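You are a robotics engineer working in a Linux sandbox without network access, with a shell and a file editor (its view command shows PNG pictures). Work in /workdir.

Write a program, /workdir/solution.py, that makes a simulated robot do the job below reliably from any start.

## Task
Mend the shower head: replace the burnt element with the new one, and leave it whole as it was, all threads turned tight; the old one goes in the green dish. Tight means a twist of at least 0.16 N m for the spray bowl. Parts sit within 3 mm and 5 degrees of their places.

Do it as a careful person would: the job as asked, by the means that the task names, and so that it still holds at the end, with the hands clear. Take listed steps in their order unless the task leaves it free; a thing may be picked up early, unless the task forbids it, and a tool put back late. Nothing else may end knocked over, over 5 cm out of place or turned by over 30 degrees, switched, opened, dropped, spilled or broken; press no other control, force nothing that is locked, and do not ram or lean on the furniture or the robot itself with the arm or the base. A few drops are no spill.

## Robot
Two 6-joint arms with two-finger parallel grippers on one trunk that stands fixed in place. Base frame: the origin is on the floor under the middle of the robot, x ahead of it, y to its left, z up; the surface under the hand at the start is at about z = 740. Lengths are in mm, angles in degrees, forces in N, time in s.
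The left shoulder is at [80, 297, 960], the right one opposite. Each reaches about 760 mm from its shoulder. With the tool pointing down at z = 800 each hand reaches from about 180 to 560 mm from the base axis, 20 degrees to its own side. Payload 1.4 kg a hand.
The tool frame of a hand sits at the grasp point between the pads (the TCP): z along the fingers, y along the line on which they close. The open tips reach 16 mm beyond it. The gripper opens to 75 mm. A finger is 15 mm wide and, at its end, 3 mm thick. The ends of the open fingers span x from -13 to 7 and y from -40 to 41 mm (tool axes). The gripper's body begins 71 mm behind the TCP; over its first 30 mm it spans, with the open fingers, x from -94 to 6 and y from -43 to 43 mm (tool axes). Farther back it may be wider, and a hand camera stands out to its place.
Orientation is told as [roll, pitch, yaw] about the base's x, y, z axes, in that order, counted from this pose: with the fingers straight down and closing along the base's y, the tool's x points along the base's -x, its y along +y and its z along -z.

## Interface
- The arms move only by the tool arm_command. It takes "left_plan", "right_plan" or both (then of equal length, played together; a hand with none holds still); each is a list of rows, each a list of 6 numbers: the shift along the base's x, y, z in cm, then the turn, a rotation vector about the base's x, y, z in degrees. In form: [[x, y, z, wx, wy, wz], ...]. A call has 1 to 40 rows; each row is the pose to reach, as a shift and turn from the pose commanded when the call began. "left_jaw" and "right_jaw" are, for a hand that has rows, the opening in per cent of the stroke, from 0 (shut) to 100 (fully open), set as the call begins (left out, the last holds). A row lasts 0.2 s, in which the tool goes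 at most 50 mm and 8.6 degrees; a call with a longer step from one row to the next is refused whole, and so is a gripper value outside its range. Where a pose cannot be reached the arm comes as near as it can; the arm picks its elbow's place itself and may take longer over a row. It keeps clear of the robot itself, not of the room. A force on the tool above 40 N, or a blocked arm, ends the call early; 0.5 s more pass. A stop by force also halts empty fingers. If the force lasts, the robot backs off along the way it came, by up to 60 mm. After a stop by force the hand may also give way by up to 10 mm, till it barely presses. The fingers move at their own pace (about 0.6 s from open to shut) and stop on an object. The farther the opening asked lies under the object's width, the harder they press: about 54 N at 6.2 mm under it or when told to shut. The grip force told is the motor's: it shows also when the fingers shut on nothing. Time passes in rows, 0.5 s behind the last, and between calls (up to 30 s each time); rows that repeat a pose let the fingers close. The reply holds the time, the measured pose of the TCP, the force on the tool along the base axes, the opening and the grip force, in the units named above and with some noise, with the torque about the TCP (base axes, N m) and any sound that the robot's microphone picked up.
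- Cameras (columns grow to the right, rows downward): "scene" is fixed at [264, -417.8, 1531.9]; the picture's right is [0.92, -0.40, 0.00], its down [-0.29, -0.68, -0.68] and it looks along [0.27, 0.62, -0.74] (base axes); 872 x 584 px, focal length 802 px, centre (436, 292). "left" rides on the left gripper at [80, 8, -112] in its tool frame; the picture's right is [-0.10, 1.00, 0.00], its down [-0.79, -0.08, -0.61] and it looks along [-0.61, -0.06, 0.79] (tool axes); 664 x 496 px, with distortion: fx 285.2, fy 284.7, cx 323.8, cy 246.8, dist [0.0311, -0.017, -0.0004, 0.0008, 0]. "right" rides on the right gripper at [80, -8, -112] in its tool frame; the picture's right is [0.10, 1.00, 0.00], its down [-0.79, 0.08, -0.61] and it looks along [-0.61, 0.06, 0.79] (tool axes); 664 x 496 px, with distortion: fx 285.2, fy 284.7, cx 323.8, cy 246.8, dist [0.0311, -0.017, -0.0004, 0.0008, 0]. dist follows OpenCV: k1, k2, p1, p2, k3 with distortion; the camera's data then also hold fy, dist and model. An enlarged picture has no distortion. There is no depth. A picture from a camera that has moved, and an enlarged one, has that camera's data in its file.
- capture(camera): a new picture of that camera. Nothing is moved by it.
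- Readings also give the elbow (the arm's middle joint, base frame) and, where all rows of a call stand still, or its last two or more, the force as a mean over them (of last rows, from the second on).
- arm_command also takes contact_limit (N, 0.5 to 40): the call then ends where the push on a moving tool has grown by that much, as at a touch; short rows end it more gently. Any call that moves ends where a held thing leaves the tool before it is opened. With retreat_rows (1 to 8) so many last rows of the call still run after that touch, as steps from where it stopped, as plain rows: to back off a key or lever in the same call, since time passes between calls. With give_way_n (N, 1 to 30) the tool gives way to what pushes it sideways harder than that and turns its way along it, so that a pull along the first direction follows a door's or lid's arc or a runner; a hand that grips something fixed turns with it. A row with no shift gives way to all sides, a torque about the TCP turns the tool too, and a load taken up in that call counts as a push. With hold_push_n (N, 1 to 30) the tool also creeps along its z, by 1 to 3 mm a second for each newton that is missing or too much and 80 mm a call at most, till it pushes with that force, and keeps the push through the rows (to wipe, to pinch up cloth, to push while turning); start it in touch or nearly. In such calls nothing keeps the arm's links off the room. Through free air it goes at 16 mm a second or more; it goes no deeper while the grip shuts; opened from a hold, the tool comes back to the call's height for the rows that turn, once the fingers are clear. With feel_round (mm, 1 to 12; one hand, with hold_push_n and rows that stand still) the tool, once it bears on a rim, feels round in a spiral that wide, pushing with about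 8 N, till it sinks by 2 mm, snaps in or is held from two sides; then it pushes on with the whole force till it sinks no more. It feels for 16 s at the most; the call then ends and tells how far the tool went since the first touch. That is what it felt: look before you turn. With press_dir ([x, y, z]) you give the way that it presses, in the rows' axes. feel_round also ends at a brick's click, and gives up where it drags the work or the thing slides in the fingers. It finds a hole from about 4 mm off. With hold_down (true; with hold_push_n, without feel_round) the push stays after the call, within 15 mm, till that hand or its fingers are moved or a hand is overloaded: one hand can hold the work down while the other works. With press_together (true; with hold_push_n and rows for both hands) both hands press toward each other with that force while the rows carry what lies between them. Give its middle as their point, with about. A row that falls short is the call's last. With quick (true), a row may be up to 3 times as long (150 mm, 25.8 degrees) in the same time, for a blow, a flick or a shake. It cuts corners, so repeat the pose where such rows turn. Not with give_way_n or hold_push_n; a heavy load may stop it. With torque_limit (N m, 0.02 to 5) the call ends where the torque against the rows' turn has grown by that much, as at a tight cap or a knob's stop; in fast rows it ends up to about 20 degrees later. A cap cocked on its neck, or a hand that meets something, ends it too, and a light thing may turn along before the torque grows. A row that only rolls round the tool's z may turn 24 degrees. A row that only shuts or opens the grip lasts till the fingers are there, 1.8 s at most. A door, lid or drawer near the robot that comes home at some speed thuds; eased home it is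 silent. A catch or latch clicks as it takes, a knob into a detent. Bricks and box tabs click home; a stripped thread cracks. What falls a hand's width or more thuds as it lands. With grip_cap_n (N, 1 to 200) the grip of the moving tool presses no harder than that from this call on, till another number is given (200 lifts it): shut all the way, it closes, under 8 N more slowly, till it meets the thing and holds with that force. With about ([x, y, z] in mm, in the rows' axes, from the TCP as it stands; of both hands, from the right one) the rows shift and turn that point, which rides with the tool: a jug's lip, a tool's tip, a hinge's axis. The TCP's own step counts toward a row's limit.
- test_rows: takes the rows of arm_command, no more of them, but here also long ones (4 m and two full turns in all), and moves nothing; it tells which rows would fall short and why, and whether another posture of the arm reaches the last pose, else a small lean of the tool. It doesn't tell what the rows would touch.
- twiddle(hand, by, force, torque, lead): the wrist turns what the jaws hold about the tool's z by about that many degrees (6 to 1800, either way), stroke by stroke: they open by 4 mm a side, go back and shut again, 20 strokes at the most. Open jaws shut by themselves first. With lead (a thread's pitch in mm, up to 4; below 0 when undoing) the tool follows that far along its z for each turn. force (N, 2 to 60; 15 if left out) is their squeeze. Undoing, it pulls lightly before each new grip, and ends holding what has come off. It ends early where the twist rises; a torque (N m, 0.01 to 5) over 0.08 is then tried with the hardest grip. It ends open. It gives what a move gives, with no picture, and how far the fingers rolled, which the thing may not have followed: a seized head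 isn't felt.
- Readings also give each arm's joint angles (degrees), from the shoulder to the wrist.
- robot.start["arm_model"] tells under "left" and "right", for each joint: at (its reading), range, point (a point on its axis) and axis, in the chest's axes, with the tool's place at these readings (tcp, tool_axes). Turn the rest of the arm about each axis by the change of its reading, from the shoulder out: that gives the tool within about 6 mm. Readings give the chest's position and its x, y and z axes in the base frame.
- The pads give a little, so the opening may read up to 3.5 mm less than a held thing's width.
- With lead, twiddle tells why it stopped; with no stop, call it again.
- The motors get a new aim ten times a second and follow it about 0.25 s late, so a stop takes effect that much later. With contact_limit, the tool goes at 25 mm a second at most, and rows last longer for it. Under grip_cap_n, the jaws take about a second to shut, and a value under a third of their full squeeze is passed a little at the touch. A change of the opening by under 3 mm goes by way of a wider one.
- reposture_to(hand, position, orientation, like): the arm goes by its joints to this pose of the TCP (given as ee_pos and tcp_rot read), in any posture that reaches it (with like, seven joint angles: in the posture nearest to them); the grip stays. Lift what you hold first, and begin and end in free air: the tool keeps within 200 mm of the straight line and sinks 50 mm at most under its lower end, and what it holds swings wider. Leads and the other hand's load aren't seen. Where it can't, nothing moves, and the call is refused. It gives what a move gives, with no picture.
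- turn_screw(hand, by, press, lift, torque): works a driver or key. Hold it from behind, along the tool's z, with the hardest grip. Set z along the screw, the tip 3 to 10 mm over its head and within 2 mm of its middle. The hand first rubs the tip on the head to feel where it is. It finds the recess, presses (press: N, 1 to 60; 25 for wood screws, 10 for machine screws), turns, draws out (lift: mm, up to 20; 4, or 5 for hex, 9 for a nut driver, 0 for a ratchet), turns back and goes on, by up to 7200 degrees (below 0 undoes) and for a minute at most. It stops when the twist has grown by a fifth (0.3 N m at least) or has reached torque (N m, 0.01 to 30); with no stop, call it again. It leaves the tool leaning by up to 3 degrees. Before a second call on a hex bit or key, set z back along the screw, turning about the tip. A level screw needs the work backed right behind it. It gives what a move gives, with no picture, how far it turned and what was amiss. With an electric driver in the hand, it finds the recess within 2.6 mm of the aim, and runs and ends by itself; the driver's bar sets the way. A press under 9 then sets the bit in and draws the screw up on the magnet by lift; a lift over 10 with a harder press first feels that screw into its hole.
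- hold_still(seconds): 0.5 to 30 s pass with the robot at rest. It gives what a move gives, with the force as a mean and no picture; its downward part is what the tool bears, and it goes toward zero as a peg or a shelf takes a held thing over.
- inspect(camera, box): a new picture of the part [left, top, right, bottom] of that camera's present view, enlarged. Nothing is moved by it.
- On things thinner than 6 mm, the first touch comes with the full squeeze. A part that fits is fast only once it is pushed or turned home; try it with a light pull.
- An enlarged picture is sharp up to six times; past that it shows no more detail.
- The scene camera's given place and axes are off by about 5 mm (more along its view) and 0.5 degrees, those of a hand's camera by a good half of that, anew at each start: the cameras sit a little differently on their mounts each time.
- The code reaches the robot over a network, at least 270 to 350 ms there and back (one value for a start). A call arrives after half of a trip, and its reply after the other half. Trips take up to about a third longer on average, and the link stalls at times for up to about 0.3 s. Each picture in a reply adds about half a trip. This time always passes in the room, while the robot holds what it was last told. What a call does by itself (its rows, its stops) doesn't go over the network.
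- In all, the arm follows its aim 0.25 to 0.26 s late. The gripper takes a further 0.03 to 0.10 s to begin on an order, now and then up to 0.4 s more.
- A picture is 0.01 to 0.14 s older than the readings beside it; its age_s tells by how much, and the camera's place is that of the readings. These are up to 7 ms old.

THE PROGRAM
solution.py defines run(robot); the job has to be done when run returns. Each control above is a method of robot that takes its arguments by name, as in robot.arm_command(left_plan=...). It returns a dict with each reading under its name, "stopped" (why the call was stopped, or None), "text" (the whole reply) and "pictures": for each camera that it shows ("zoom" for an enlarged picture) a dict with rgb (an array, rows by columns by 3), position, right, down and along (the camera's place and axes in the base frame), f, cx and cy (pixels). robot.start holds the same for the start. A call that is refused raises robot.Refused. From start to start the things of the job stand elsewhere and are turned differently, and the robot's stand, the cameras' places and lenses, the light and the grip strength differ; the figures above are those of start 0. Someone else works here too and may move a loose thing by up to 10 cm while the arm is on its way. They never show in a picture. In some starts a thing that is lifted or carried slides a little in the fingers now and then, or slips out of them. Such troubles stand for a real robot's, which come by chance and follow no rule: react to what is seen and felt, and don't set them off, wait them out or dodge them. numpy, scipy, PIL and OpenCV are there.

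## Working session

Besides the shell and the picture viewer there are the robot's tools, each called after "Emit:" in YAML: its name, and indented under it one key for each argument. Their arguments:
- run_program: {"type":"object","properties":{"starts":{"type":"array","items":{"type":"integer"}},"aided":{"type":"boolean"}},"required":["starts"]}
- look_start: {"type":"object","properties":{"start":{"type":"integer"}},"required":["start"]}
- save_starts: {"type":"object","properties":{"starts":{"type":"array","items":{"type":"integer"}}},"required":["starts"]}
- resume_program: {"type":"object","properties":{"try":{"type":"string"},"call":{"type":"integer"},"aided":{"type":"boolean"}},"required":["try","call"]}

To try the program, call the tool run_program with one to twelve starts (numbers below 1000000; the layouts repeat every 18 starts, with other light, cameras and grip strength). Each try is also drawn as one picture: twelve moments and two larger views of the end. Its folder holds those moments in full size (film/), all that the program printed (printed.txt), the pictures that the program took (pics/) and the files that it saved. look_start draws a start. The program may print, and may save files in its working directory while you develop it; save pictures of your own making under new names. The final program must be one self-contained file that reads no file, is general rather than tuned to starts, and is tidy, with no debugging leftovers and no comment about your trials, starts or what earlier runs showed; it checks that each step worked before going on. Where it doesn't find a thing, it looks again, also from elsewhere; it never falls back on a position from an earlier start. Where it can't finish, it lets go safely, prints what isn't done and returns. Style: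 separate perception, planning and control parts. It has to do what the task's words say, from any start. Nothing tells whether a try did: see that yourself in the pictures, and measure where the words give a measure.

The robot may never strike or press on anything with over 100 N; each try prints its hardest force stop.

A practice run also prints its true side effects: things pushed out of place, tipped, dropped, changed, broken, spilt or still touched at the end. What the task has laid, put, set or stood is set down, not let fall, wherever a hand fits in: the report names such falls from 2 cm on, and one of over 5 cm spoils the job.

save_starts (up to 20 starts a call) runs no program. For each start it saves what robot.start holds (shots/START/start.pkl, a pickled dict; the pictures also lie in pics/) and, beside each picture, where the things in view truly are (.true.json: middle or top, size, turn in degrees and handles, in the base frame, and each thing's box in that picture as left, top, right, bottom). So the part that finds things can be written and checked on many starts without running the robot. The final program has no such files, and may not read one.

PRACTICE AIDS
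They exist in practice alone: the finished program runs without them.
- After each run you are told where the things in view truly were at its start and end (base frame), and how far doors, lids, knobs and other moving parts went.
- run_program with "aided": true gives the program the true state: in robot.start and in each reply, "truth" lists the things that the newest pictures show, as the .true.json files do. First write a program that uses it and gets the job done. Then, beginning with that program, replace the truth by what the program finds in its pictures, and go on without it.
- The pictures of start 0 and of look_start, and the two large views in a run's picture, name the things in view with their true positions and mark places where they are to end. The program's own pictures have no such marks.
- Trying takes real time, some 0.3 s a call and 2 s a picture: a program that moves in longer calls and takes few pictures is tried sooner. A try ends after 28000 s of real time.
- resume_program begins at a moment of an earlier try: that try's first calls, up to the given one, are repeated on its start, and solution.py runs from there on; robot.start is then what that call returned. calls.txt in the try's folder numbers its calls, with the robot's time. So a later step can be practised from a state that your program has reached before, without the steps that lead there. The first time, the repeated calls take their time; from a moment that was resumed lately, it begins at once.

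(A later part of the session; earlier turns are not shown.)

```bash
cd /workdir; cat src/a_geometry.py src/b_models.py src/b_parts.py src/c_view.py
```

```text
"""Mends the shower head: opens it, swaps the burnt element for the new one and closes it again.

The left hand does the work, guided by its own camera, while the right camera watches the thread.
For pulling the burnt element, one hand holds the housing down.
Parts: geometry, models, perception, planning, control, the job. Units are mm, degrees and N.
"""
import copy
import itertools
import re
from collections import namedtuple

import cv2
import numpy as np
from scipy.spatial import cKDTree
from scipy.spatial.transform import Rotation

# ======================================================================================
# Geometry
# ======================================================================================

X, Y, Z = np.eye(3)
FINGERS_DOWN = np.diag([-1.0, 1.0, -1.0])


def unit(v):
    v = np.asarray(v, float)
    return v / np.maximum(np.linalg.norm(v, axis=-1, keepdims=True), 1e-12)


def turn(vector):
    """Rotation matrix of a rotation vector given in degrees."""
    return Rotation.from_rotvec(np.radians(vector)).as_matrix()


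def turn_vector(matrix):
    return np.degrees(Rotation.from_matrix(matrix).as_rotvec())


def swing(a, b):
    """The smallest rotation that takes direction a to direction b."""
    return Rotation.align_vectors([unit(b)], [unit(a)])[0].as_matrix()


def angle_between(a, b):
    return float(np.degrees(np.arccos(np.clip(unit(a) @ unit(b), -1, 1))))


def heading(v):
    return float(np.degrees(np.arctan2(v[1], v[0])))


def wrap(angle, period=360.0):
    return (angle + period / 2) % period - period / 2


def flat(v):
    return np.asarray(v, float) * [1, 1, 0]


def attitude(yaw, lean=0.0, roll=0.0):
    """Tool axes: fingers lean from straight down towards the heading `yaw`, then roll."""
    return turn(Z * yaw) @ turn(-Y * lean) @ FINGERS_DOWN @ turn(Z * roll)


class Pose:
    """A rigid placement: axes R (columns) and origin p."""

    def __init__(self, p=(0, 0, 0), R=None):
        self.p = np.array(p, float)
        self.R = np.eye(3) if R is None else np.array(R, float)

    def __matmul__(self, other):
        return Pose(self.at(other.p), self.R @ other.R)

    def inverse(self):
        return Pose(-self.p @ self.R, self.R.T)

    def at(self, points):
        return np.asarray(points, float) @ self.R.T + self.p

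    def local(self, points):
        return (np.asarray(points, float) - self.p) @ self.R

    def shifted(self, d):
        return Pose(self.p + d, self.R)

    def turned(self, rotation, about=None):
        about = self.p if about is None else np.asarray(about, float)
        return Pose(about + rotation @ (self.p - about), rotation @ self.R)

    @property
    def axis(self):
        return self.R[:, 2]

    @property
    def yaw(self):
        return heading(self.R[:, 0])

    @property
    def tilt(self):
        return angle_between(self.axis, Z)

    @property
    def lying(self):
        return 50 < self.tilt < 130

    @property
    def upturned(self):
        return self.tilt >= 130

    @property
    def upward(self):
        """The axis, reversed if the part stands on its head."""
        return -self.axis if self.upturned else self.axis


# ======================================================================================
# Models: the shapes of the parts and of the hand
# ======================================================================================

ANY, INWARD, OUTWARD, ABOVE, BELOW = (0, 0), (-1, 0), (1, 0), (0, 1), (0, -1)


def ring(r, h, lighter=ANY):
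    """A circular edge; `lighter` is the side on which it looks lighter."""
    return r, h, lighter


def wall(r0, h0, r1, h1, lighter=ANY):
    """A round wall, of which the two sides of the outline show."""
    return r0, h0, r1, h1, lighter


class Shape:
    """A round part, in its own frame: origin at the middle of its foot, z along its axis.

    profile: its cut as (radius, height) corners, which hides what lies behind it.
    lines: straight edges, as (one end, other end, direction of the lighter side).
    """

    def __init__(self, profile=(), rings=(), walls=(), lines=()):
        self.profile = np.array(profile, float).reshape(-1, 2)
        self.rings, self.walls = list(rings), list(walls)
        self.lines = np.array(lines, float).reshape(-1, 3, 3)
        self.radius, self.height = self.profile.max(0) if len(self.profile) else (0.0, 0.0)

    def topped(self, other, height):
        """This part with another one on it."""
        return Shape([*self.profile, *(other.profile + [0, height])],
                     self.rings + [ring(r, h + height, lighter) for r, h, lighter in other.rings],
                     self.walls + [wall(r0, h0 + height, r1, h1 + height, lighter)
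                                   for r0, h0, r1, h1, lighter in other.walls])

    def middle_height(self, axis):
        """About how high the part's middle is when it rests with its axis in a direction."""
        return self.radius * np.hypot(*axis[:2]) + self.height / 2 * abs(axis[2])

    def edges(self, eye, step):
        """Point, tangent and lighter side along all edges, as seen from `eye` (part's frame)."""
        found = []
        for r, h, (out, up) in self.rings:
            a = np.linspace(0, 2 * np.pi, max(20, int(2 * np.pi * r / step)), endpoint=False)
            radial = np.stack([np.cos(a), np.sin(a), 0 * a], 1)
            found.append((r * radial + h * Z, np.cross(Z, radial), out * radial + up * Z))
        lines = list(self.lines)
        for r0, h0, r1, h1, (out, _) in self.walls:
            cosine = (r0 + (r1 - r0) * (eye[2] - h0) / (h1 - h0)) / max(np.hypot(*eye[:2]), 1e-6)
            if abs(cosine) < 0.98:
                for side in (-1, 1):
                    a = np.arctan2(eye[1], eye[0]) + side * np.arccos(cosine)
                    radial = np.array([np.cos(a), np.sin(a), 0])
                    lines.append((r0 * radial + h0 * Z, r1 * radial + h1 * Z, out * radial))
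        for a, b, lighter in lines:
            n = max(3, int(np.linalg.norm(b - a) / step))
            points = a + np.outer((np.arange(n) + 0.5) / n, b - a)
            found.append((points, np.tile(unit(b - a), (n, 1)), np.tile(lighter, (n, 1))))
        return [np.concatenate(column) for column in zip(*found)]

    def hides(self, eye, points, grow=0.0):
        """Which points this part hides from `eye` (both in the part's frame)."""
        ray = points - eye
        end = 1 - 2.0 / np.linalg.norm(ray, axis=1)
        hidden = np.zeros(len(points), bool)
        profile = self.profile + [grow - 0.15, 0]
        with np.errstate(divide="ignore", invalid="ignore"):
            for (r0, h0), (r1, h1) in zip(profile[:-1], profile[1:]):
                if h0 == h1:
                    t = (h0 - eye[2]) / ray[:, 2]
                    r = np.linalg.norm(eye[:2] + t[:, None] * ray[:, :2], axis=1)
                    hidden |= (t > 0) & (t < end) & (r >= min(r0, r1) - grow) & (r <= max(r0, r1))
                    continue
                slope = (r1 - r0) / (h1 - h0)
                r_eye, r_ray = r0 + slope * (eye[2] - h0), slope * ray[:, 2]
                a = ray[:, 0] ** 2 + ray[:, 1] ** 2 - r_ray ** 2
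                b = ray[:, :2] @ eye[:2] - r_eye * r_ray
                root = np.sqrt(b * b - a * (eye[:2] @ eye[:2] - r_eye ** 2))
                for t in ((-b - root) / a, (-b + root) / a):
                    h = eye[2] + t * ray[:, 2]
                    hidden |= (t > 0) & (t < end) & (h >= min(h0, h1) - grow) & (h <= max(h0, h1) + grow)
        return hidden


BOARD_TOP = 752.0
WORK_AREA = np.array([[230.0, -480.0], [730.0, 680.0]])
BOARD_SPAN = np.array([[-110.0, -360.0], [230.0, 360.0]])   # from the housing; x along its handle

CRADLE = [(30, 51, 14), (30, -51, 14), (-59, 0, 14), (92, 0, 32)]   # its blocks: x, y and radius

RIM, FLOOR, SOCKET_TOP = 45.0, 30.0, 39.0                   # heights in the housing
PIN_OFFSET, PIN_LENGTH, HOLE_RADIUS = 9.0, 8.0, 2.9
ELEMENT_SEAT = SOCKET_TOP - PIN_LENGTH
THREAD_PITCH, THREAD_LENGTH = 3.0, 7.5
FINGERTIP = 16.0                                            # beyond the tool's origin
FACE, BOWL_SEAT = 55.2, 36.0                                # the bowl's face; its foot when tight
BOWL_WALL = 3.5

HOUSING = Shape(
    [(0, 0), (52, 0), (52, RIM), (46.8, RIM), (46.8, FLOOR), (23.4, FLOOR), (23.4, SOCKET_TOP), (0, SOCKET_TOP)],
    rings=[ring(52, RIM, INWARD), ring(46.8, RIM, OUTWARD), ring(52, 30.2, ABOVE), ring(53.1, 26.8, (1, -1)),
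           ring(23.4, SOCKET_TOP), ring(23.4, FLOOR, OUTWARD)],
    walls=[wall(52, 30.2, 52, RIM, INWARD), wall(23.4, FLOOR, 23.4, SOCKET_TOP, OUTWARD)])
HOUSING_SIDE = Shape(HOUSING.profile, HOUSING.rings + [ring(52, 0, ABOVE)],
                     HOUSING.walls + [wall(52, 2, 52, 26, INWARD)])

CHAMBER = Shape([(0, 0), (27, 0), (27, 56), (0, 56)],
                rings=[ring(27, 0), ring(24.5, 0, OUTWARD), ring(27, 56), ring(7, 56, OUTWARD)],
                walls=[wall(27, 0, 27, 56)])

ELEMENT = Shape([(0, 8), (16, 8), (16, 13), (14, 13), (14, 38), (16, 38), (16, 49), (0, 49)],
                rings=[ring(16, 8), ring(16, 13), ring(16, 38), ring(15.9, 49)],
                walls=[wall(16, 8, 16, 13), wall(14, 15, 14, 37), wall(16, 38, 16, 48.5)])

BOWL = Shape([(0, 0), (56, 0), (56, 13), (47.2, 51), (47.2, FACE), (16.2, FACE), (16.2, 72), (0, 72)],
             rings=[ring(56, 0), ring(56 - BOWL_WALL, 0), ring(47.2, FACE), ring(44, FACE, OUTWARD),
                    ring(16.2, FACE, OUTWARD), ring(16.3, 72)],
             walls=[wall(56, 0, 56, 13, INWARD), wall(56, 13, 47, 51, INWARD), wall(16.4, FACE, 16.4, 72, OUTWARD)])
NOZZLES = np.array([turn(Z * 360 * k / n) @ [r, 0, FACE]
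                    for r, n in ((23, 24), (29, 30), (35, 36), (40, 42)) for k in range(n)])
NOZZLE_PERIOD = 60.0


def finger_outline(width):
    """The edges of both fingers against what lies behind them, in the tool frame."""
    lines = []
    for side in (-1, 1):
        def at(x, thickness, z):
            return x, side * (width / 2 + thickness), z
        lines += [(at(6, 0.4, 14.9), at(6, 1.8, 14.9), Z),
                  (at(6, 3.4, 13), at(6, 6.8, -6), side * Y),
                  (at(6, 8.8, -14), at(6, 18.85, -38), side * Y),
                  (at(-11.8, 0.2, 8), at(-38.3, 1.8, -22), -side * Y)]
    return Shape(lines=lines)


def hand_hulls(width):
    """Convex hulls (tool frame) of what the hand's own camera sees of the hand."""
    tip = [(7, -1, 16), (7, 3.5, 16), (-7, -1, 17), (7, 8.5, -10), (-29, -1, -10), (7, -1, -10)]
    root = [(7, 8.5, -10), (-29, -1, -10), (7, -1, -10), (7, 27, -50), (7, 27, -70), (7, -1, -70), (-80, -1, -52)]
    hulls = [(np.array(part) + [0, width / 2, 0]) * [1, side, 1] for part in (tip, root) for side in (-1, 1)]
    return hulls + [np.array(list(itertools.product((-94, 7), (-60, 60), (-60, -100))), float)]


# ======================================================================================
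# Perception
# ======================================================================================

MAP_BORDER = 300


def camera_of(picture):
    u, _, vt = np.linalg.svd(np.stack([picture["right"], picture["down"], picture["along"]], 1))
    return Pose(picture["position"], u @ vt)


class View:
    """One picture without distortion, with its camera. `hulls` are bodies that block the sight."""

    def __init__(self, picture, hulls=(), camera=None):
        rgb = np.ascontiguousarray(picture["rgb"])
        self.f = float(picture["f"])
        self.centre = np.array([picture["cx"], picture["cy"]], float) - 0.5
        if picture.get("dist") is not None:
            lens = np.array([[self.f, 0, self.centre[0]], [0, picture["fy"], self.centre[1]], [0, 0, 1]])
            plain = lens.copy()
            plain[1, 1] = self.f
            rgb = cv2.undistort(rgb, lens, np.asarray(picture["dist"], float), None, plain)
        self.camera = camera or camera_of(picture)
        self.rgb = rgb
        self.size = np.array(rgb.shape[1::-1])
        self.tone = np.log(cv2.GaussianBlur(rgb.astype(np.float32), (0, 0), 0.9) + 25)
        self.maps = {}
        self.blocked = np.zeros(rgb.shape[:2], np.uint8)
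        for hull in hulls:
            outline = cv2.convexHull(np.clip(self.project(hull), -2e4, 2e4).astype(np.int32))
            cv2.fillConvexPoly(self.blocked, outline, 1)

    def project(self, points):
        q = self.camera.local(points)
        return self.centre + self.f * q[..., :2] / np.maximum(q[..., 2:], 1.0)

    def rays(self, pixels):
        q = (np.asarray(pixels, float) - self.centre) / self.f
        return unit(np.concatenate([q, np.ones_like(q[..., :1])], -1) @ self.camera.R.T)

    def on_plane(self, pixels, point, normal=Z):
        """Where the rays of these pixels meet a plane."""
        rays = self.rays(pixels)
        return self.camera.p + rays * (((point - self.camera.p) @ normal) / (rays @ normal))[..., None]

    def scale(self, point):
        """Pixels per mm at a point."""
        return self.f / max(self.camera.local(point)[2], 1.0)

    def shows(self, pixels, border=2):
        inside = np.all((pixels >= border) & (pixels < self.size - 1 - border), axis=-1)
        at = np.clip(np.round(pixels), 0, self.size - 1).astype(int)
        return inside & (self.blocked[at[..., 1], at[..., 0]] == 0)

    @staticmethod
    def sample(image, pixels):
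        grid = np.asarray(pixels, np.float32).reshape(len(pixels), -1, 2)
        values = cv2.remap(image, grid, None, cv2.INTER_LINEAR, borderMode=cv2.BORDER_REPLICATE)
        return values.reshape(np.shape(pixels)[:-1] + image.shape[2:])


class Fit:
    """A pose found in a picture, and the share of the model's edges that were met there."""

    def __init__(self, pose, share=0.0, count=0):
        self.pose, self.share, self.count = pose, share, count


def better(*fits):
    return max(fits, key=lambda fit: fit.share)


def visible_edges(view, shape, pose, others=(), clip=True):
    """The part's edge points that should show (in its frame) with their pixels and normals.

    Where the lighter side is known (`signed`), the normal points to it.
    """
    eye = pose.local(view.camera.p)
    points, tangents, lighter = shape.edges(eye, max(6.0 / view.scale(pose.p), 0.5))
    world = pose.at(points)
    keep = ~shape.hides(eye, points)
    for other, place in others:
        keep &= ~other.hides(place.local(view.camera.p), place.local(world), grow=1.0)
    pixels = view.project(world)
    normals = unit(view.project(pose.at(points + 0.1 * tangents)) - pixels)[:, ::-1] * [1, -1]
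    side = np.sum((view.project(pose.at(points + 0.1 * lighter)) - pixels) * normals, 1)
    normals[side < 0] *= -1
    if clip:
        keep &= view.shows(pixels)
    return points[keep], pixels[keep], normals[keep], np.any(lighter != 0, 1)[keep]


def nearest_edges(view, pixels, normals, signed, reach):
    """For each point: the offset (px) along its normal to the likeliest edge, and its contrast."""
    steps = np.arange(-int(reach) - 3, int(reach) + 4)
    across = normals[:, ::-1] * [1, -1]
    grid = (pixels[:, None, None] + steps[None, :, None, None] * normals[:, None, None]
            + np.array([-2, 0, 2])[None, None, :, None] * across[:, None, None])
    line = view.sample(view.tone, grid).mean(2)
    change = line[:, 2:] - line[:, :-2]
    rise = np.linalg.norm(change, axis=2)
    before, here, after = rise[:, :-2], rise[:, 1:-1], rise[:, 2:]
    offsets = steps[2:-2]
    merit = np.sqrt(np.minimum(here, 0.5)) * np.exp(-(offsets / (reach + 1.0)) ** 2)
    merit *= (here >= before) & (here > after) & (~signed[:, None] | (change[:, 1:-1].sum(2) > 0))
    rows, best = np.arange(len(pixels)), merit.argmax(1)
    a, b, c = before[rows, best], here[rows, best], after[rows, best]
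    between = np.clip(0.5 * (a - c) / np.minimum(a - 2 * b + c, -1e-6), -0.5, 0.5)
    return offsets[best] + between, b * (merit[rows, best] > 0)


def solve_pose(view, pose, points, targets, normals, trust, spread, prior, sway):
    """Moves the pose so that its points meet their target pixels, along the given normals.

    sway: how far the position (mm), the tilt and the spin (degrees) may lie from `prior`.
    Returns the pose and what each point misses by (px).
    """
    stiffness = 1.0 / np.array([sway[0]] * 3 + [sway[1], sway[1], sway[2]]) ** 2
    middle = Z * points[:, 2].mean()
    for _ in range(3):
        world = pose.at(points)
        miss = np.sum((targets - view.project(world)) * normals, 1)
        q = view.camera.local(world)
        pull = np.column_stack([normals, -np.sum(normals * q[:, :2], 1) / q[:, 2]]) * (view.f / q[:, 2:])
        pull = pull @ view.camera.R.T @ pose.R
        slope = np.hstack([pull, np.radians(np.cross(points - middle, pull))])
        weight = trust / (1 + (miss / spread) ** 2) ** 2 / 4.0
        drift = np.r_[pose.local(prior.at(middle)) - middle, turn_vector(pose.R.T @ prior.R)]
        step = np.linalg.solve(slope.T @ (slope * weight[:, None]) + np.diag(stiffness),
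                               slope.T @ (weight * miss) + stiffness * drift)
        pose = pose.turned(turn(pose.R @ step[3:]), pose.at(middle)).shifted(pose.R @ step[:3])
    return pose, np.sum((targets - view.project(pose.at(points))) * normals, 1)


def refine(view, shape, pose, others=(), reach=3.0, prior=None, sway=(20.0, 5.0, 0.01)):
    """Moves the pose, which may be `reach` mm off, till the model's edges lie on the picture's."""
    prior = prior or pose
    scale = view.scale(pose.at(Z * shape.height / 2))
    fit = Fit(pose)
    for span in np.geomspace(max(reach * scale, 3.0), 2.5, 6):
        points, pixels, normals, signed = visible_edges(view, shape, pose, others)
        if len(points) < 12:
            return Fit(pose)
        offsets, contrast = nearest_edges(view, pixels, normals, signed, span)
        trust = np.clip((contrast - 0.025) / 0.1, 0, 1)
        pose, miss = solve_pose(view, pose, points, pixels + offsets[:, None] * normals, normals,
                                trust, 0.3 * span, prior, sway)
        met = trust * (np.abs(miss) < max(1.0, 0.3 * scale))
        fit = Fit(pose, float(met.mean()), float(met.sum()))
    return fit


def edge_maps(view, shrink):
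    """How strongly an edge shows at or next to each pixel, for 16 directions of its lighter side."""
    tone = cv2.resize(view.tone, None, fx=1 / shrink, fy=1 / shrink, interpolation=cv2.INTER_AREA)
    gx, gy = (cv2.Sobel(tone, cv2.CV_32F, *order) / 4 for order in ((1, 0), (0, 1)))
    xx, xy, yy = (gx * gx).sum(2), (gx * gy).sum(2), (gy * gy).sum(2)
    strength = np.clip((np.sqrt(xx + yy) - 0.03) / 0.2, 0, 1)
    strength *= 1 - cv2.resize(view.blocked, tone.shape[1::-1], interpolation=cv2.INTER_NEAREST)
    direction = 0.5 * np.arctan2(2 * xy, xx - yy)
    gx, gy = gx.sum(2), gy.sum(2)
    maps = []
    for a in np.arange(16) * np.pi / 8:
        match = strength * np.cos(direction - a) ** 8 * (gx * np.cos(a) + gy * np.sin(a) > 0)
        match = cv2.GaussianBlur(cv2.dilate(match.astype(np.float32), np.ones((3, 3))), (0, 0), 0.8)
        maps.append(match - 0.5 * cv2.blur(match, (15, 15)))
    return maps + [np.maximum(maps[k], maps[k - 8]) for k in range(16)]


def search(view, shape, guesses, reach, others=(), keep=4, detail=45):
    """Slides the outline of each guessed pose over the picture; returns the best scores and poses.

    detail: the part's radius in pixels, at most, when the picture is shrunk for this.
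    """
    centre = guesses[0].at(Z * shape.height / 2)
    shrink = max(1.0, round(2 * view.scale(centre) * max(shape.radius, 20) / detail) / 2)
    n = int(np.clip(reach * view.scale(centre) / shrink, 2, MAP_BORDER / 2))
    if shrink not in view.maps:
        view.maps[shrink] = [np.pad(m, MAP_BORDER) for m in edge_maps(view, shrink)]
    found = []
    for guess in guesses:
        _, pixels, normals, signed = visible_edges(view, shape, guess, others, clip=False)
        cells = np.round((pixels + 0.5) / shrink - 0.5).astype(int) + MAP_BORDER - n
        bins = np.round(np.arctan2(normals[:, 1], normals[:, 0]) * 8 / np.pi).astype(int) % 16 + 16 * ~signed
        score = np.zeros((2 * n + 1, 2 * n + 1), np.float32)
        for (x, y), k in zip(cells, bins):
            window = view.maps[shrink][k][max(y, 0):y + 2 * n + 1, max(x, 0):x + 2 * n + 1]
            if min(x, y) >= 0 and window.shape == score.shape:
                score += window
        score /= max(len(cells), 20)
        middle = guess.at(Z * shape.height / 2)
        for _ in range(2):
            y, x = np.unravel_index(score.argmax(), score.shape)
            ray = view.rays(view.project(middle) + shrink * np.array([x - n, y - n]))
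            found.append((float(score[y, x]), guess.turned(swing(middle - view.camera.p, ray), view.camera.p)))
            score[max(y - 4, 0):y + 5, max(x - 4, 0):x + 5] = -1
    return sorted(found, key=lambda item: -item[0])[:keep]


def locate(view, shape, guess, reach, others=(), sway=(20.0, 5.0, 0.01)):
    """Finds a part that lies within `reach` mm of the guess."""
    sight = unit(guess.at(Z * shape.height / 2) - view.camera.p)
    depths = np.linspace(-1, 1, 5) * min(reach, 15.0)
    starts = search(view, shape, [guess.shifted(sight * d) for d in depths], reach, others)
    fits = [refine(view, shape, start, others, 3.0, guess, sway) for _, start in starts]
    best = max(fits, key=lambda fit: fit.count)
    return refine(view, shape, best.pose, others, 1.5, guess, sway)
```

```bash
cd /workdir; cat src/d_find.py src/e_plan.py
```

```text
def dark_spots(view, size):
    """Pixel centres of small dark spots, about `size` pixels across."""
    grey = cv2.GaussianBlur(view.rgb.astype(np.float32).mean(2), (0, 0), 0.6)
    kernel = cv2.getStructuringElement(cv2.MORPH_ELLIPSE, (int(size * 1.2) * 2 + 3,) * 2)
    ground = cv2.morphologyEx(grey, cv2.MORPH_CLOSE, kernel)
    depth = (ground - grey) / (ground + 10)
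    count, labels, stats, _ = cv2.connectedComponentsWithStats((depth > 0.18).astype(np.uint8))
    rows, columns = np.indices(grey.shape)
    mass, x, y = (np.bincount(labels.ravel(), (depth * term).ravel(), count) for term in (1, columns, rows))
    fits = (stats[:, 4] > 0.12 * size ** 2) & (stats[:, 2:4].max(1) < 2.2 * size + 2)
    spots = np.column_stack([x, y])[fits] / mass[fits, None]
    return spots[view.shows(spots)]


def fit_nozzles(view, pose):
    """Sharpens a bowl's pose, its spin included (up to the pattern's period), on its nozzles."""
    scale = view.scale(pose.at(Z * FACE))
    spots = dark_spots(view, 2.2 * scale)
    if len(spots) < 25:
        return Fit(pose)
    tree = cKDTree(spots)
    on_face = pose.local(view.on_plane(spots, pose.at(Z * FACE), pose.axis))
    on_face = on_face[np.abs(np.hypot(on_face[:, 0], on_face[:, 1]) - 32) < 14, :2]
    pattern = cKDTree(NOZZLES[:, :2])
    shifts = np.array(list(itertools.product(np.linspace(-2.4, 2.4, 7), repeat=2)))
    trials = []
    for spin in np.arange(-0.5, 0.5, 1 / 40) * NOZZLE_PERIOD:
        gaps = pattern.query((on_face - shifts[:, None]) @ turn(Z * spin)[:2, :2])[0]
        score = np.exp(-gaps ** 2 / 1.5).sum(1)
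        trials.append((score.max(), spin, shifts[score.argmax()]))
    best = Fit(pose)
    for _, spin, shift in sorted(trials, key=lambda trial: -trial[0])[:4]:
        trial = pose @ Pose([*shift, 0], turn(Z * spin))
        open_ = view.shows(view.project(trial.at(NOZZLES))) & ~BOWL.hides(trial.local(view.camera.p), NOZZLES, 0.5)
        points = NOZZLES[open_]
        if len(points) < 25:
            continue
        for spread in (1.0, 0.7, 0.4, 0.25):
            nearest = spots[tree.query(view.project(trial.at(points)))[1]]
            trial, miss = solve_pose(view, trial, np.repeat(points, 2, 0), np.repeat(nearest, 2, 0),
                                     np.tile(np.eye(2), (len(points), 1)), 1.0, spread * scale, trial, (20, 10, 10))
        met = np.linalg.norm(miss.reshape(-1, 2), axis=1) < max(0.25 * scale, 0.6)
        if met.sum() > best.count:
            best = Fit(trial, float(met.mean()), float(met.sum()))
    return best


def sharpened(view, outline):
    """The fit of a bowl's outline, or that of its nozzles where they show well."""
    nozzles = fit_nozzles(view, outline.pose)
    return better(Fit(nozzles.pose, outline.share), nozzles) if nozzles.share > 0.4 else outline


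def fit_pins(view, pose):
    """Gives an element's pose the spin (up to half a turn) at which its brass pins show."""
    rgb = cv2.GaussianBlur(view.rgb.astype(np.float32), (0, 0), 0.9)
    brass = np.clip(((rgb[..., 1] - rgb[..., 2]) / (rgb[..., 1] + 8) - 0.5) / 0.12, -1, 1)
    eye = pose.local(view.camera.p)
    across = unit(np.cross(Z, eye))
    pin = np.array([across * x + Z * h for h in np.arange(-0.1, PIN_LENGTH, 0.2) for x in np.arange(-1.9, 2, 0.2)
                    if abs(x) < 1.2 + 0.4 * h])
    best = Fit(pose)
    for spin in np.arange(-90, 90, 1.0):
        points = np.concatenate([pin + turn(Z * spin) @ Y * y for y in (-PIN_OFFSET, PIN_OFFSET)])
        pixels = view.project(pose.at(points))
        votes = view.sample(brass, pixels) * (view.shows(pixels) & ~ELEMENT.hides(eye, points))
        if votes.sum() > max(best.count, 25):
            best = Fit(pose @ Pose(R=turn(Z * spin)), votes.sum() / np.abs(votes).sum(), votes.sum())
    return best


def right_way_round(view, shape, fit):
    """The fit of a lying part, turned end for end if that suits the picture clearly better."""
    if not fit.pose.lying:
        return fit
    turned = refine(view, shape, fit.pose @ Pose(Z * (shape.profile[0, 1] + shape.height), turn(X * 180)))
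    return turned if turned.share > fit.share + 0.08 else fit


def fit_holes(view, pose):
    """Gives the housing's pose the spin, within 14 degrees, at which the socket's two holes show."""
    span = np.arange(-4.6, 4.7, 0.1)
    patch = np.array([[x, y, SOCKET_TOP] for x in span for y in span if np.hypot(x, y) < 4.6])
    inside = np.hypot(patch[:, 0], patch[:, 1]) < HOLE_RADIUS

    def contrast(spin, y):
        tone = view.sample(view.tone, view.project(pose.at(patch + turn(Z * spin) @ Y * y)))
        unlike = np.minimum(np.linalg.norm(tone - np.median(tone[~inside], 0), axis=1), 0.3)
        return unlike[inside].mean() - unlike[~inside].mean()
    spin = max(np.arange(-14, 14.1, 0.5), key=lambda spin: contrast(spin, PIN_OFFSET) + contrast(spin, -PIN_OFFSET))
    return pose @ Pose(R=turn(Z * spin))


def is_blue(tone):
    return (tone[..., 2] - tone[..., 0] > 0.38) & (tone[..., 2] - tone[..., 1] > 0.12)


def is_red(tone):
    warm, yellow = tone[..., 0] - tone[..., 1], tone[..., 1] - tone[..., 2]
    return (warm > 0.42) & (warm - yellow > 0.32)


def is_dull(tone):
    return np.ptp(tone, axis=-1) < 0.5


def is_green(tone):
    return (tone[..., 1] - tone[..., 0] > 0.08) & (2 * tone[..., 1] - tone[..., 0] - tone[..., 2] > 0.33)


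def is_wood(tone):
    return (tone[..., 0] - tone[..., 2] > 0.45) & (tone[..., 1] - tone[..., 2] > 0.25) & (tone[..., 0] > 4.7)


def patches(view, colour, height, least):
    """Middles of the patches of a colour (over `least` mm square), laid at a height; largest first."""
    mask = (colour(view.tone) & (view.blocked == 0)).astype(np.uint8)
    _, _, stats, middles = cv2.connectedComponentsWithStats(cv2.morphologyEx(mask, cv2.MORPH_OPEN, np.ones((2, 2))))
    found = []
    for pixels, middle in zip(stats[1:, 4], middles[1:]):
        if view.rays(middle)[2] < -0.05:
            point = view.on_plane(middle, Z * height)
            area = pixels / view.scale(point) ** 2
            if area > least and np.all((point[:2] > WORK_AREA[0]) & (point[:2] < WORK_AREA[1])):
                found.append((area, point))
    return [point for _, point in sorted(found, key=lambda item: -item[0])]


def at_height(view, pose, shape, height):
    """Slides a pose along the line of sight till its middle lies at a height."""
    middle = pose.at(Z * shape.height / 2)
    return pose.shifted(view.on_plane(view.project(middle), Z * height) - middle)


def find_handle(view, bowl):
    """The heading of the white handle under the screwed-on bowl, or None."""
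    headings = np.arange(0, 360, 2.0)
    plumb = Pose(bowl.p, swing(Z, bowl.axis))
    white = np.median(view.sample(view.tone, view.project(plumb.at(0.95 * NOZZLES + Z * 2.8))), 0)

    def whiteness(across):
        strip = np.array([[r, y, 22 - BOWL_SEAT] for r in np.arange(66, 110, 4) for y in across], float)
        points = np.concatenate([strip @ turn(Z * a).T for a in headings])
        pixels, eye = view.project(plumb.at(points)), plumb.local(view.camera.p)
        seen = view.shows(pixels) & ~BOWL.hides(eye, points, 4)
        seen &= ~HOUSING.hides(eye + Z * BOWL_SEAT, points + Z * BOWL_SEAT, 4)
        tone = view.sample(view.tone, pixels) - white
        return (seen & (tone.min(1) > -0.4) & (np.ptp(tone, axis=1) < 0.25)).reshape(len(headings), -1).mean(1)

    score = whiteness((-5, 0, 5)) - whiteness((-32, 32))
    if score.max() < 0.35:
        return None
    offsets = wrap(headings - headings[score.argmax()])
    near = (np.abs(offsets) < 16) & (score > 0)
    return headings[score.argmax()] + np.average(offsets[near], weights=score[near])


def find_dish(view, near, reach):
    """Fits the dish (origin on its floor) within `reach` of a point, by its rim: its floor may gleam."""
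    cell, border = 2.0, 44
    span = np.arange(-reach - border * cell, reach + border * cell + 1, cell)
    square = np.stack(np.meshgrid(*[np.arange(-border, border + 1) * cell] * 2), -1)
    patterns = {}
    for yaw in np.arange(0, 90, 5.0):
        beyond = np.linalg.norm(np.maximum(np.abs(square @ turn(Z * yaw)[:2, :2]) - 40, 0), axis=-1) - 13
        rim, around = np.abs(beyond) < 2.5, np.abs(beyond - 9) < 5
        patterns[yaw] = (rim / rim.sum() - 0.5 * around / around.sum()).astype(np.float32)
    best = Fit(None)
    for rise in np.arange(-36, 37, 4.0) if np.linalg.norm(near - view.camera.p) < 500 else [0.0]:
        plane = np.stack(np.broadcast_arrays(near[0] + span, near[1] + span[:, None], BOARD_TOP + 20 + rise), -1)
        pixels = view.project(plane)
        green = view.shows(pixels) & (view.camera.local(plane)[..., 2] > 20) & is_green(view.sample(view.tone, pixels))
        for yaw, pattern in patterns.items():
            score = cv2.matchTemplate(green.astype(np.float32), pattern, cv2.TM_CCORR)
            row, column = np.unravel_index(score.argmax(), score.shape)
            if score.max() > best.share:
                best = Fit(Pose([*plane[row + border, column + border, :2], BOARD_TOP + 4], turn(Z * yaw)), score.max())
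    return best


def dish_filled(view, dish):
    """Whether something dark that isn't green lies in the dish."""
    span = np.arange(-46, 47, 2.0)
    tone = view.sample(view.tone, view.project(dish.at([[x, y, 16] for x in span for y in span])))
    return np.mean((tone[:, 0] > tone[:, 1] - 0.03) & (tone[:, 1] < 4.9)) > 0.06


def resting_poses(shape, spot, step):
    """The ways in which a part can stand, lean or lie on a spot, about `step` degrees apart."""
    turns = [turn(Z * angle) @ turn(Y * tilt) for tilt in np.arange(0, 181, step)
             for angle in np.linspace(0, 360, int(400 / step * np.sin(np.radians(tilt))) + 1, endpoint=False)]
    return [Pose(spot + Z * shape.middle_height(R @ Z) - R @ Z * shape.height / 2, R) for R in turns]


def has_colour(view, shape, pose, colour):
    """Whether a part's top end has a colour, on its face or, as that may gleam, on its near side."""
    radius, height = shape.profile[-2]
    eye = pose.local(view.camera.p)
    points = np.array([turn(Z * angle) @ unit(flat(eye)) * r + Z * h
                       for angle in (-40, 0, 40) for r, h in ((radius, height - 6), (radius / 3, height))])
    tone = view.sample(view.tone, view.project(pose.at(points)))
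    shown = next((test for test, least in ((is_red, 0.3), (is_blue, 0.3), (is_dull, 0.6))
                  if test(tone).mean() > least), None)
    return shown is (is_dull if shape.hides(eye, points).all() else colour)


def likely_spots(view, shape, colour, spots):
    """Where on the board a part seems to rest in a wide picture, likeliest first."""
    found = []
    for spot in spots:
        if view.camera.local(spot)[2] > 100 and view.shows(view.project(spot)):
            for score, pose in search(view, shape, resting_poses(shape, spot, 30), 45, keep=3, detail=20):
                middle = at_height(view, pose, shape, spot[2] + shape.height / 2).at(Z * shape.height / 2)
                if has_colour(view, shape, pose, colour):
                    found.append((score, middle - Z * shape.height / 2))
    found.sort(key=lambda item: -item[0])
    return [spot for k, (_, spot) in enumerate(found)
            if all(np.linalg.norm(spot - better) > shape.radius for _, better in found[:k])]


def fit_resting(view, shape, colour, spot):
    """Fits a part that rests in any way about a spot, in an enlarged picture."""
    fits = [Fit(Pose(spot))]
    for _, start in search(view, shape, resting_poses(shape, spot, 15), 30, keep=12, detail=25):
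        fit = Fit(start)
        for reach in (2 + shape.radius / 9, 2 + shape.radius / 9, 3.0):
            fit = refine(view, shape, fit.pose, reach=reach, sway=(20.0, 15.0, 0.01))
        if has_colour(view, shape, fit.pose, colour):
            fits.append(fit)
    return right_way_round(view, shape, max(fits, key=lambda fit: fit.share * fit.count))


# ======================================================================================
# Planning
# ======================================================================================

ARM_BASES = {"left": np.array([60.0, 300.0, 960.0]), "right": np.array([60.0, -300.0, 960.0])}
UPPER_ARM, FOREARM = 264.0, 252.2
PAD = np.array([0.0, 0.0, 8.0])        # the point of the tool frame that goes onto a part's axis
CAMERA = np.array([87.0, 0.0, -121.0])


def bearing(side, point):
    return heading(np.asarray(point) - ARM_BASES[side])


def tool_yaw(side, tool):
    """The heading of a tool pose, within half a turn of the arm's own."""
    return bearing(side, tool.p) + wrap(heading(tool.R[:, 1]) - 90 - bearing(side, tool.p))


def joint_margin(side, tool):
    """How far the arm stays from its nearest limit (mm of reach or degrees of a wrist joint)."""
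    wrist = tool.at([-43.9, 0, -166.3])
    out = unit(flat(wrist - ARM_BASES[side]))
    across = np.cross(Z, out)
    pointing = unit(tool.axis - (tool.axis @ across) * across)
    span = wrist - 73.7 * pointing - ARM_BASES[side] - 20 * out
    length = min(np.linalg.norm(span), UPPER_ARM + FOREARM - 0.01)
    bend = np.arccos(np.clip((FOREARM ** 2 + length ** 2 - UPPER_ARM ** 2) / (2 * FOREARM * length), -1, 1))
    pitch = np.degrees(np.arctan2(span[2], span @ out) - bend - np.arctan2(pointing[2], pointing @ out)) - 14.15
    sideways = np.degrees(np.arcsin(tool.axis @ across))
    roll = angle_between(across - (across @ tool.axis) * tool.axis, tool.R[:, 1])
    return min(UPPER_ARM + FOREARM - np.linalg.norm(span), span @ out - 90,
               84 - abs(wrap(pitch)), 88 - abs(sideways), 118 - roll)


def grasp_pose(point, yaw, lean, roll=0.0):
    """The tool pose that has the pads at a point."""
    axes = attitude(yaw, lean, roll)
    return Pose(point - axes @ PAD, axes)


class Body:
    """The hand and its load as upright pegs: a point of the tool frame, a radius and a depth."""

    def __init__(self, width, load=None, grip=None):
        finger = [(0, 2, 11, 7), (-10, 4, -10, 16), (-5, 13, -50, 15), (-45, 13, -50, 18), (-78, 10, -60, 16)]
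        balls = [(x, side * (width / 2 + y), z, r) for x, y, z, r in finger for side in (-1, 1)]
        balls += [(*CAMERA, 24), (40, 0, -121, 12), (-20, 0, -100, 36), (-65, 0, -100, 36), (-44, 0, -166, 45)]
        self.balls = np.array(balls, float)
        self.load, self.grip = load, grip

    def pegs(self, tool):
        """Rows of x, y, lowest z and radius."""
        radii = self.balls[:, 3]
        pegs = np.column_stack([tool.at(self.balls[:, :3]) - np.outer(radii, Z), radii])
        if self.load:
            pegs = np.vstack([pegs, load_pegs(self.load, tool @ self.grip)])
        return pegs


def load_pegs(shape, pose):
    droop = shape.radius * np.hypot(*pose.axis[:2])
    return np.array([[*(pose.at(Z * h) - Z * droop), shape.radius] for h in (0, shape.height)])


class Obstacles:
    """What stands on the board, as upright posts (x, y, top, radius), and the card behind it."""

    def __init__(self, posts=(), board=None):
        self.posts = np.array(posts, float).reshape(-1, 4)
        self.board = board

    def gaps(self, pegs):
        """Sideways and upward gaps between each peg and each post."""
        apart = np.linalg.norm(pegs[:, None, :2] - self.posts[:, :2], axis=2)
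        return apart - pegs[:, None, 3] - self.posts[:, 3], pegs[:, None, 2] - self.posts[:, 2]

    def clearance(self, pegs):
        room = np.maximum(*self.gaps(pegs)).min(initial=100.0)
        if self.board:
            room = min(room, (BOARD_SPAN[1, 0] + 15 - self.board.local(pegs[:, :3])[:, 0] - pegs[:, 3]).min())
        return room

    def lift(self, pegs, margin):
        """How far the pegs must rise to keep the margin from the board and from all posts."""
        sideways, upward = self.gaps(pegs)
        return margin - min(upward[sideways < margin + 10].min(initial=1e3), pegs[:, 2].min() - BOARD_TOP)


def between(side, start, goal, fractions):
    """Poses on the way from start to goal, swinging round the arm's base."""
    base = ARM_BASES[side]
    polar = np.array([[bearing(side, pose.p), np.linalg.norm(flat(pose.p - base)), pose.p[2] - base[2],
                       tool_yaw(side, pose)] for pose in (start, goal)])
    first, last = (turn(-Z * yaw) @ pose.R for yaw, pose in zip(polar[:, 3], (start, goal)))
    rest = turn_vector(last @ first.T)
    poses = []
    for f in fractions:
        angle, radius, height, yaw = polar[0] + f * (polar[1] - polar[0])
        poses.append(Pose(base + turn(Z * angle) @ [radius, 0, height], turn(Z * yaw) @ turn(f * rest) @ first))
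    return poses


def relieved(side, tool):
    """The tool pose, leaning outward as far as the arm needs it."""
    if joint_margin(side, tool) > 10:
        return tool
    across = np.cross(unit(flat(tool.p - ARM_BASES[side])), Z)
    lean = max(range(0, 41, 4), key=lambda a: min(joint_margin(side, tool.turned(turn(across * a))), 10) - a / 8)
    return tool.turned(turn(across * lean))


def raised(poses, body, obstacles, margin):
    """Poses of a way, lifted into one hump over the obstacles."""
    needed = np.array([pose.p[2] + max(obstacles.lift(body.pegs(pose), margin), 0) for pose in poses])
    steps = np.arange(len(poses))
    sloped = (needed - 14.0 * np.maximum(np.abs(steps[:, None] - steps) - 1, 0)).max(1)
    heights = np.maximum(sloped, np.minimum(np.maximum.accumulate(needed), np.maximum.accumulate(needed[::-1])[::-1]))
    return [pose.shifted(Z * (z - pose.p[2])) for pose, z in zip(poses, heights)]


def route(side, start, goal, body, obstacles, margin):
    """A low way over the obstacles: straight up, across and straight down, as needed."""
    sweep = np.linalg.norm(flat(goal.p - start.p)) + 2.5 * np.linalg.norm(turn_vector(goal.R @ start.R.T))
    poses = raised(between(side, start, goal, np.linspace(0, 1, int(sweep / 12) + 2)), body, obstacles, margin)
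    return raised([relieved(side, pose) for pose in poses], body, obstacles, margin) + [goal]


def paced(start, poses, step, angle):
    """Poses along a way at an even pace: at most `step` mm and `angle` degrees apart."""
    way = [start] + list(poses)
    turns = [turn_vector(b.R @ a.R.T) for a, b in zip(way, way[1:])]
    costs = [max(np.linalg.norm(b.p - a.p) / step, np.linalg.norm(w) / angle, 1e-6)
             for a, b, w in zip(way, way[1:], turns)]
    marks = np.r_[0, np.cumsum(costs)]
    result = []
    for mark in np.linspace(0, marks[-1], int(np.ceil(marks[-1])) + 1)[1:]:
        k = min(np.searchsorted(marks, mark) - 1, len(costs) - 1)
        f = (mark - marks[k]) / costs[k]
        result.append(Pose(way[k].p + f * (way[k + 1].p - way[k].p), turn(f * turns[k]) @ way[k].R))
    return result


def ease(side, poses, body, obstacles):
    """A merit of a set of tool poses: negative if one is out of reach or touches something."""
    reach = min(joint_margin(side, pose) for pose in poses) - 6
    room = min(obstacles.clearance(body.pegs(pose)) for pose in poses) - 4
    worst = min(reach, room, min(pose.at(CAMERA)[2] for pose in poses) - BOARD_TOP - 38)
    return worst if worst < 0 else np.sqrt(min(reach, 40)) + np.sqrt(min(room, 25))


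def viewpoint(side, point, distance):
    """The tool pose from which the camera looks down on a point, past the fingers, as steeply as it can."""
    yaw, tools = bearing(side, point), []
    for lean in range(10, 51, 5):
        axes = attitude(yaw, lean)
        tools.append(Pose(point - axes @ (CAMERA + distance * turn(-Y * 12) @ Z), axes))
    return max(tools, key=lambda tool: min(joint_margin(side, tool), 15))


def yaws_around(side, point, spread=115):
    return bearing(side, point) + np.arange(-spread, spread + 1, 5.0)
```

```bash
cd /workdir; cat src/f_control.py
```

```text
# ======================================================================================
# Control
# ======================================================================================

FULL_OPENING = 75.0
BRISK, STEADY, GENTLE = (30.0, 7.0), (16.0, 5.0), (6.0, 3.0)      # mm and degrees a row
HOP = 12.0
HEADROOM = 28.0                        # under what is carried, which may slide down in the fingers


class Trouble(Exception):
    """A step that didn't work."""


class Lost(Trouble):
    """A part is no longer where it was expected, in the hand or on the board."""


class Rig:
    """The link to the robot, with its latest readings."""

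    def __init__(self, robot):
        self.robot = robot
        self.readings = dict(robot.start)
        self.sounds = ""
        self.wide = {name: View(picture) for name, picture in robot.start["pictures"].items()}

    def call(self, control, **arguments):
        try:
            reply = getattr(self.robot, control)(**arguments)
        except self.robot.Refused as refusal:
            raise Trouble(f"{control} was refused: {refusal}") from refusal
        self.readings.update(reply)
        self.sounds += "".join(line for line in reply["text"].splitlines() if line.startswith("heard"))
        return reply

    def listen(self):
        """What was heard since the last listening."""
        sounds, self.sounds = self.sounds, ""
        return sounds

    def picture(self, name, point=None, radius=None):
        """A camera's whole picture, or an enlarged one of a ball (in the camera's frame)."""
        if point is None:
            return self.call("capture", camera=name)["pictures"][name]
        wide, depth = self.wide[name], max(point[2], 40.0)
        half = wide.size / 2 * np.clip(2 * wide.f * radius / depth / wide.size[1], 1 / 6, 1)
        middle = np.clip(wide.centre + wide.f * point[:2] / depth, half, wide.size - half)
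        box = [int(round(edge)) for edge in (*(middle - half), *(middle + half))]
        return self.call("inspect", camera=name, box=box)["pictures"]["zoom"]


class SceneCamera:
    """The fixed camera; `offset` makes it agree with the left hand."""

    def __init__(self, rig):
        self.rig = rig
        self.offset = np.zeros(3)

    def look(self, point=None, radius=None):
        local = None if point is None else self.rig.wide["scene"].camera.local(point - self.offset)
        picture = self.rig.picture("scene", local, radius)
        return View(picture, camera=camera_of(picture).shifted(self.offset))


class Hand:
    """One arm with its gripper and camera.

    The joints read a few degrees off, so poses are levelled by `tilt`, which is taken from
    upright parts that the camera sees, and the camera's place is set right on the fingers.
    """

    def __init__(self, rig, side):
        self.rig, self.side = rig, side
        self.tilt = np.eye(3)
        self.eye = self.mount = self.pose.inverse() @ rig.wide[side].camera
        self.load = self.grip = self.grip_width = None

    def reading(self, name):
        return self.rig.readings[f"{self.side}_{name}"]

    @property
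    def pose(self):
        axes = Rotation.from_euler("xyz", self.reading("tcp_rot"), degrees=True).as_matrix()
        return Pose(self.reading("ee_pos"), self.tilt @ axes @ FINGERS_DOWN)

    @property
    def yaw(self):
        """The heading of the fingers, counted the way that the wrist can turn."""
        return tool_yaw(self.side, self.pose)

    @property
    def width(self):
        return float(self.reading("width"))

    @property
    def held(self):
        return self.pose @ self.grip

    @property
    def body(self):
        return Body(self.width, self.load and self.load.shape, self.grip)

    def look(self, point=None, radius=None, masked=True):
        local = None if point is None else (self.pose @ self.eye).local(point)
        picture = self.rig.picture(self.side, local, radius)
        tool = camera_of(picture) @ self.mount.inverse()
        self.rig.readings[f"{self.side}_ee_pos"] = tool.p
        self.rig.readings[f"{self.side}_tcp_rot"] = Rotation.from_matrix(tool.R @ FINGERS_DOWN).as_euler("xyz", True)
        hulls = [self.pose.at(hull) for hull in hand_hulls(self.width)] if masked else []
        return View(picture, hulls, self.pose @ self.eye)

    def calibrate(self):
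        """Finds where the camera really sits, from the outline of the open fingers."""
        view = self.look(self.pose.at(Z * -12), 50, masked=False)
        fit = locate(view, finger_outline(FULL_OPENING), self.pose, 8, sway=(4, 0.05, 0.05))
        if fit.share > 0.6:
            self.eye = fit.pose.inverse() @ view.camera
        return fit.share > 0.6

    def level(self, seen, *others, true_axis=Z):
        """Takes a part whose true axis is known as the plumb line; returns the poses set right."""
        correction = swing(seen.axis, true_axis)
        self.tilt = correction @ self.tilt
        return [pose.turned(correction, self.pose.p) for pose in (seen, *others)]

    def play(self, poses, origin=None, **options):
        """Plays poses as rows, counted from `origin` (the present pose). Returns why it stopped."""
        origin = origin or self.pose
        for first in range(0, len(poses), 40):
            rows = [[*map(float, (pose.p - origin.p) / 10), *map(float, turn_vector(pose.R @ origin.R.T))]
                    for pose in poses[first:first + 40]]
            reply = self.rig.call("arm_command", **{f"{self.side}_plan": rows}, **options)
            if reply["stopped"]:
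                return reply["stopped"]
            origin = poses[first:first + 40][-1]
        return None

    def follow(self, *legs, pace=STEADY, origin=None, opening=None, **options):
        """Goes along legs, each a list of poses, at an even pace and comes to rest."""
        if opening is not None:
            options[f"{self.side}_jaw"] = float(np.clip(100 * opening / FULL_OPENING, 0, 100))
        rows = [origin or self.pose]
        for leg in legs:
            rows += paced(rows[-1], leg, *pace)
        stop = self.play(rows[1:] + rows[-1:], origin, **options)
        if self.load and self.width < self.grip_width / 2:
            part, self.load = self.load, None
            part.lose(self.held)
            raise Lost(f"the {part.name} slipped out of the fingers")
        return stop

    def hop(self, goal, *before, pace=GENTLE, **options):
        """Goes to a pose nearby, always with the same descent: the joints' friction then acts alike."""
        up = HOP * unit(Z - 0.25 * unit(flat(goal.p - ARM_BASES[self.side])))
        start = before[-1][-1] if before else self.pose
        rise = [start.shifted(Z * max(goal.p[2] + up[2] - start.p[2], 0))]
        descent = [[goal.shifted(up * share)] for share in (1, 0.55, 0.25, 0.1, 0)]
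        return self.follow(*before, rise, *descent, pace=pace, **options)

    def shift(self, offset, pace=GENTLE, **options):
        return self.follow([self.pose.shifted(offset)], pace=pace, **options)

    def back_off(self):
        """Lifts the empty fingers off whatever they touch, then draws them back."""
        lifted = self.pose.shifted(Z * 45)
        self.follow([lifted], [lifted.shifted(-70 * lifted.axis)])

    def travel(self, goal, obstacles, opening=None):
        """Goes to a pose over whatever stands in the way."""
        body = self.body if opening is None else Body(max(opening, self.width))
        way = route(self.side, self.pose, goal, body, obstacles, HEADROOM)
        stop = self.follow(way, pace=STEADY if self.load else BRISK, opening=opening)
        if np.linalg.norm(self.pose.p - goal.p) > 30:
            raise Trouble(f"the {self.side} hand didn't get to its goal ({stop or 'out of reach'})")

    def turn_along(self, way, rise, **options):
        """Turns the hand round a knob along a rehearsed way, rising meanwhile."""
        poses = []
        for f in np.linspace(0, len(way) - 1, 40):
            k = min(int(f), len(way) - 2)
            a, b = way[k], way[k + 1]
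            axes = turn((f - k) * turn_vector(b.R @ a.R.T)) @ a.R
            pad = a.at(PAD) + (f - k) * (b.at(PAD) - a.at(PAD)) + Z * rise * f / (len(way) - 1)
            poses.append(Pose(pad - axes @ PAD, axes))
        return self.follow(poses[1:], origin=poses[0], **options)

    def holding(self, place):
        """The tool pose that has the load at a pose."""
        return place @ self.grip.inverse()

    def standing_on(self, spot, yaw):
        """The load's pose when it stands on a spot, with the hand at a yaw."""
        return Pose(spot, turn(Z * (yaw - self.yaw)) @ swing(self.held.axis, Z) @ self.held.R)

    def lying_on(self, spot, yaw):
        """The load's pose when it lies on a spot; one that stands is tipped away from the hand."""
        end = flat(self.held.axis) if self.held.lying else turn(Z * self.yaw) @ X
        axes = turn(Z * (yaw - self.yaw)) @ swing(self.held.upward, end) @ self.held.R
        return Pose(spot + Z * self.load.shape.radius - axes @ Z * self.load.shape.height / 2, axes)

    def open(self, opening):
        self.load = None
        self.follow([self.pose], opening=opening)

    def close(self, force):
        self.follow([self.pose], opening=0, grip_cap_n=float(force))

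    def downward(self, slant):
        """A way down that draws back by `slant` a mm: leaning fingers tend to push outward."""
        return turn(Z * self.yaw) @ [-slant, 0, -1]

    def pushing(self, force, slant=0.0):
        """The options with which a move keeps up a downward push."""
        return {"hold_push_n": float(force), "press_dir": unit(self.downward(slant)).tolist()}

    def press(self, force, seconds=1.0, slant=0.0, **options):
        """Creeps down till the tool pushes with a force."""
        return self.play([self.pose] * int(seconds * 5), **self.pushing(force, slant), **options)
```

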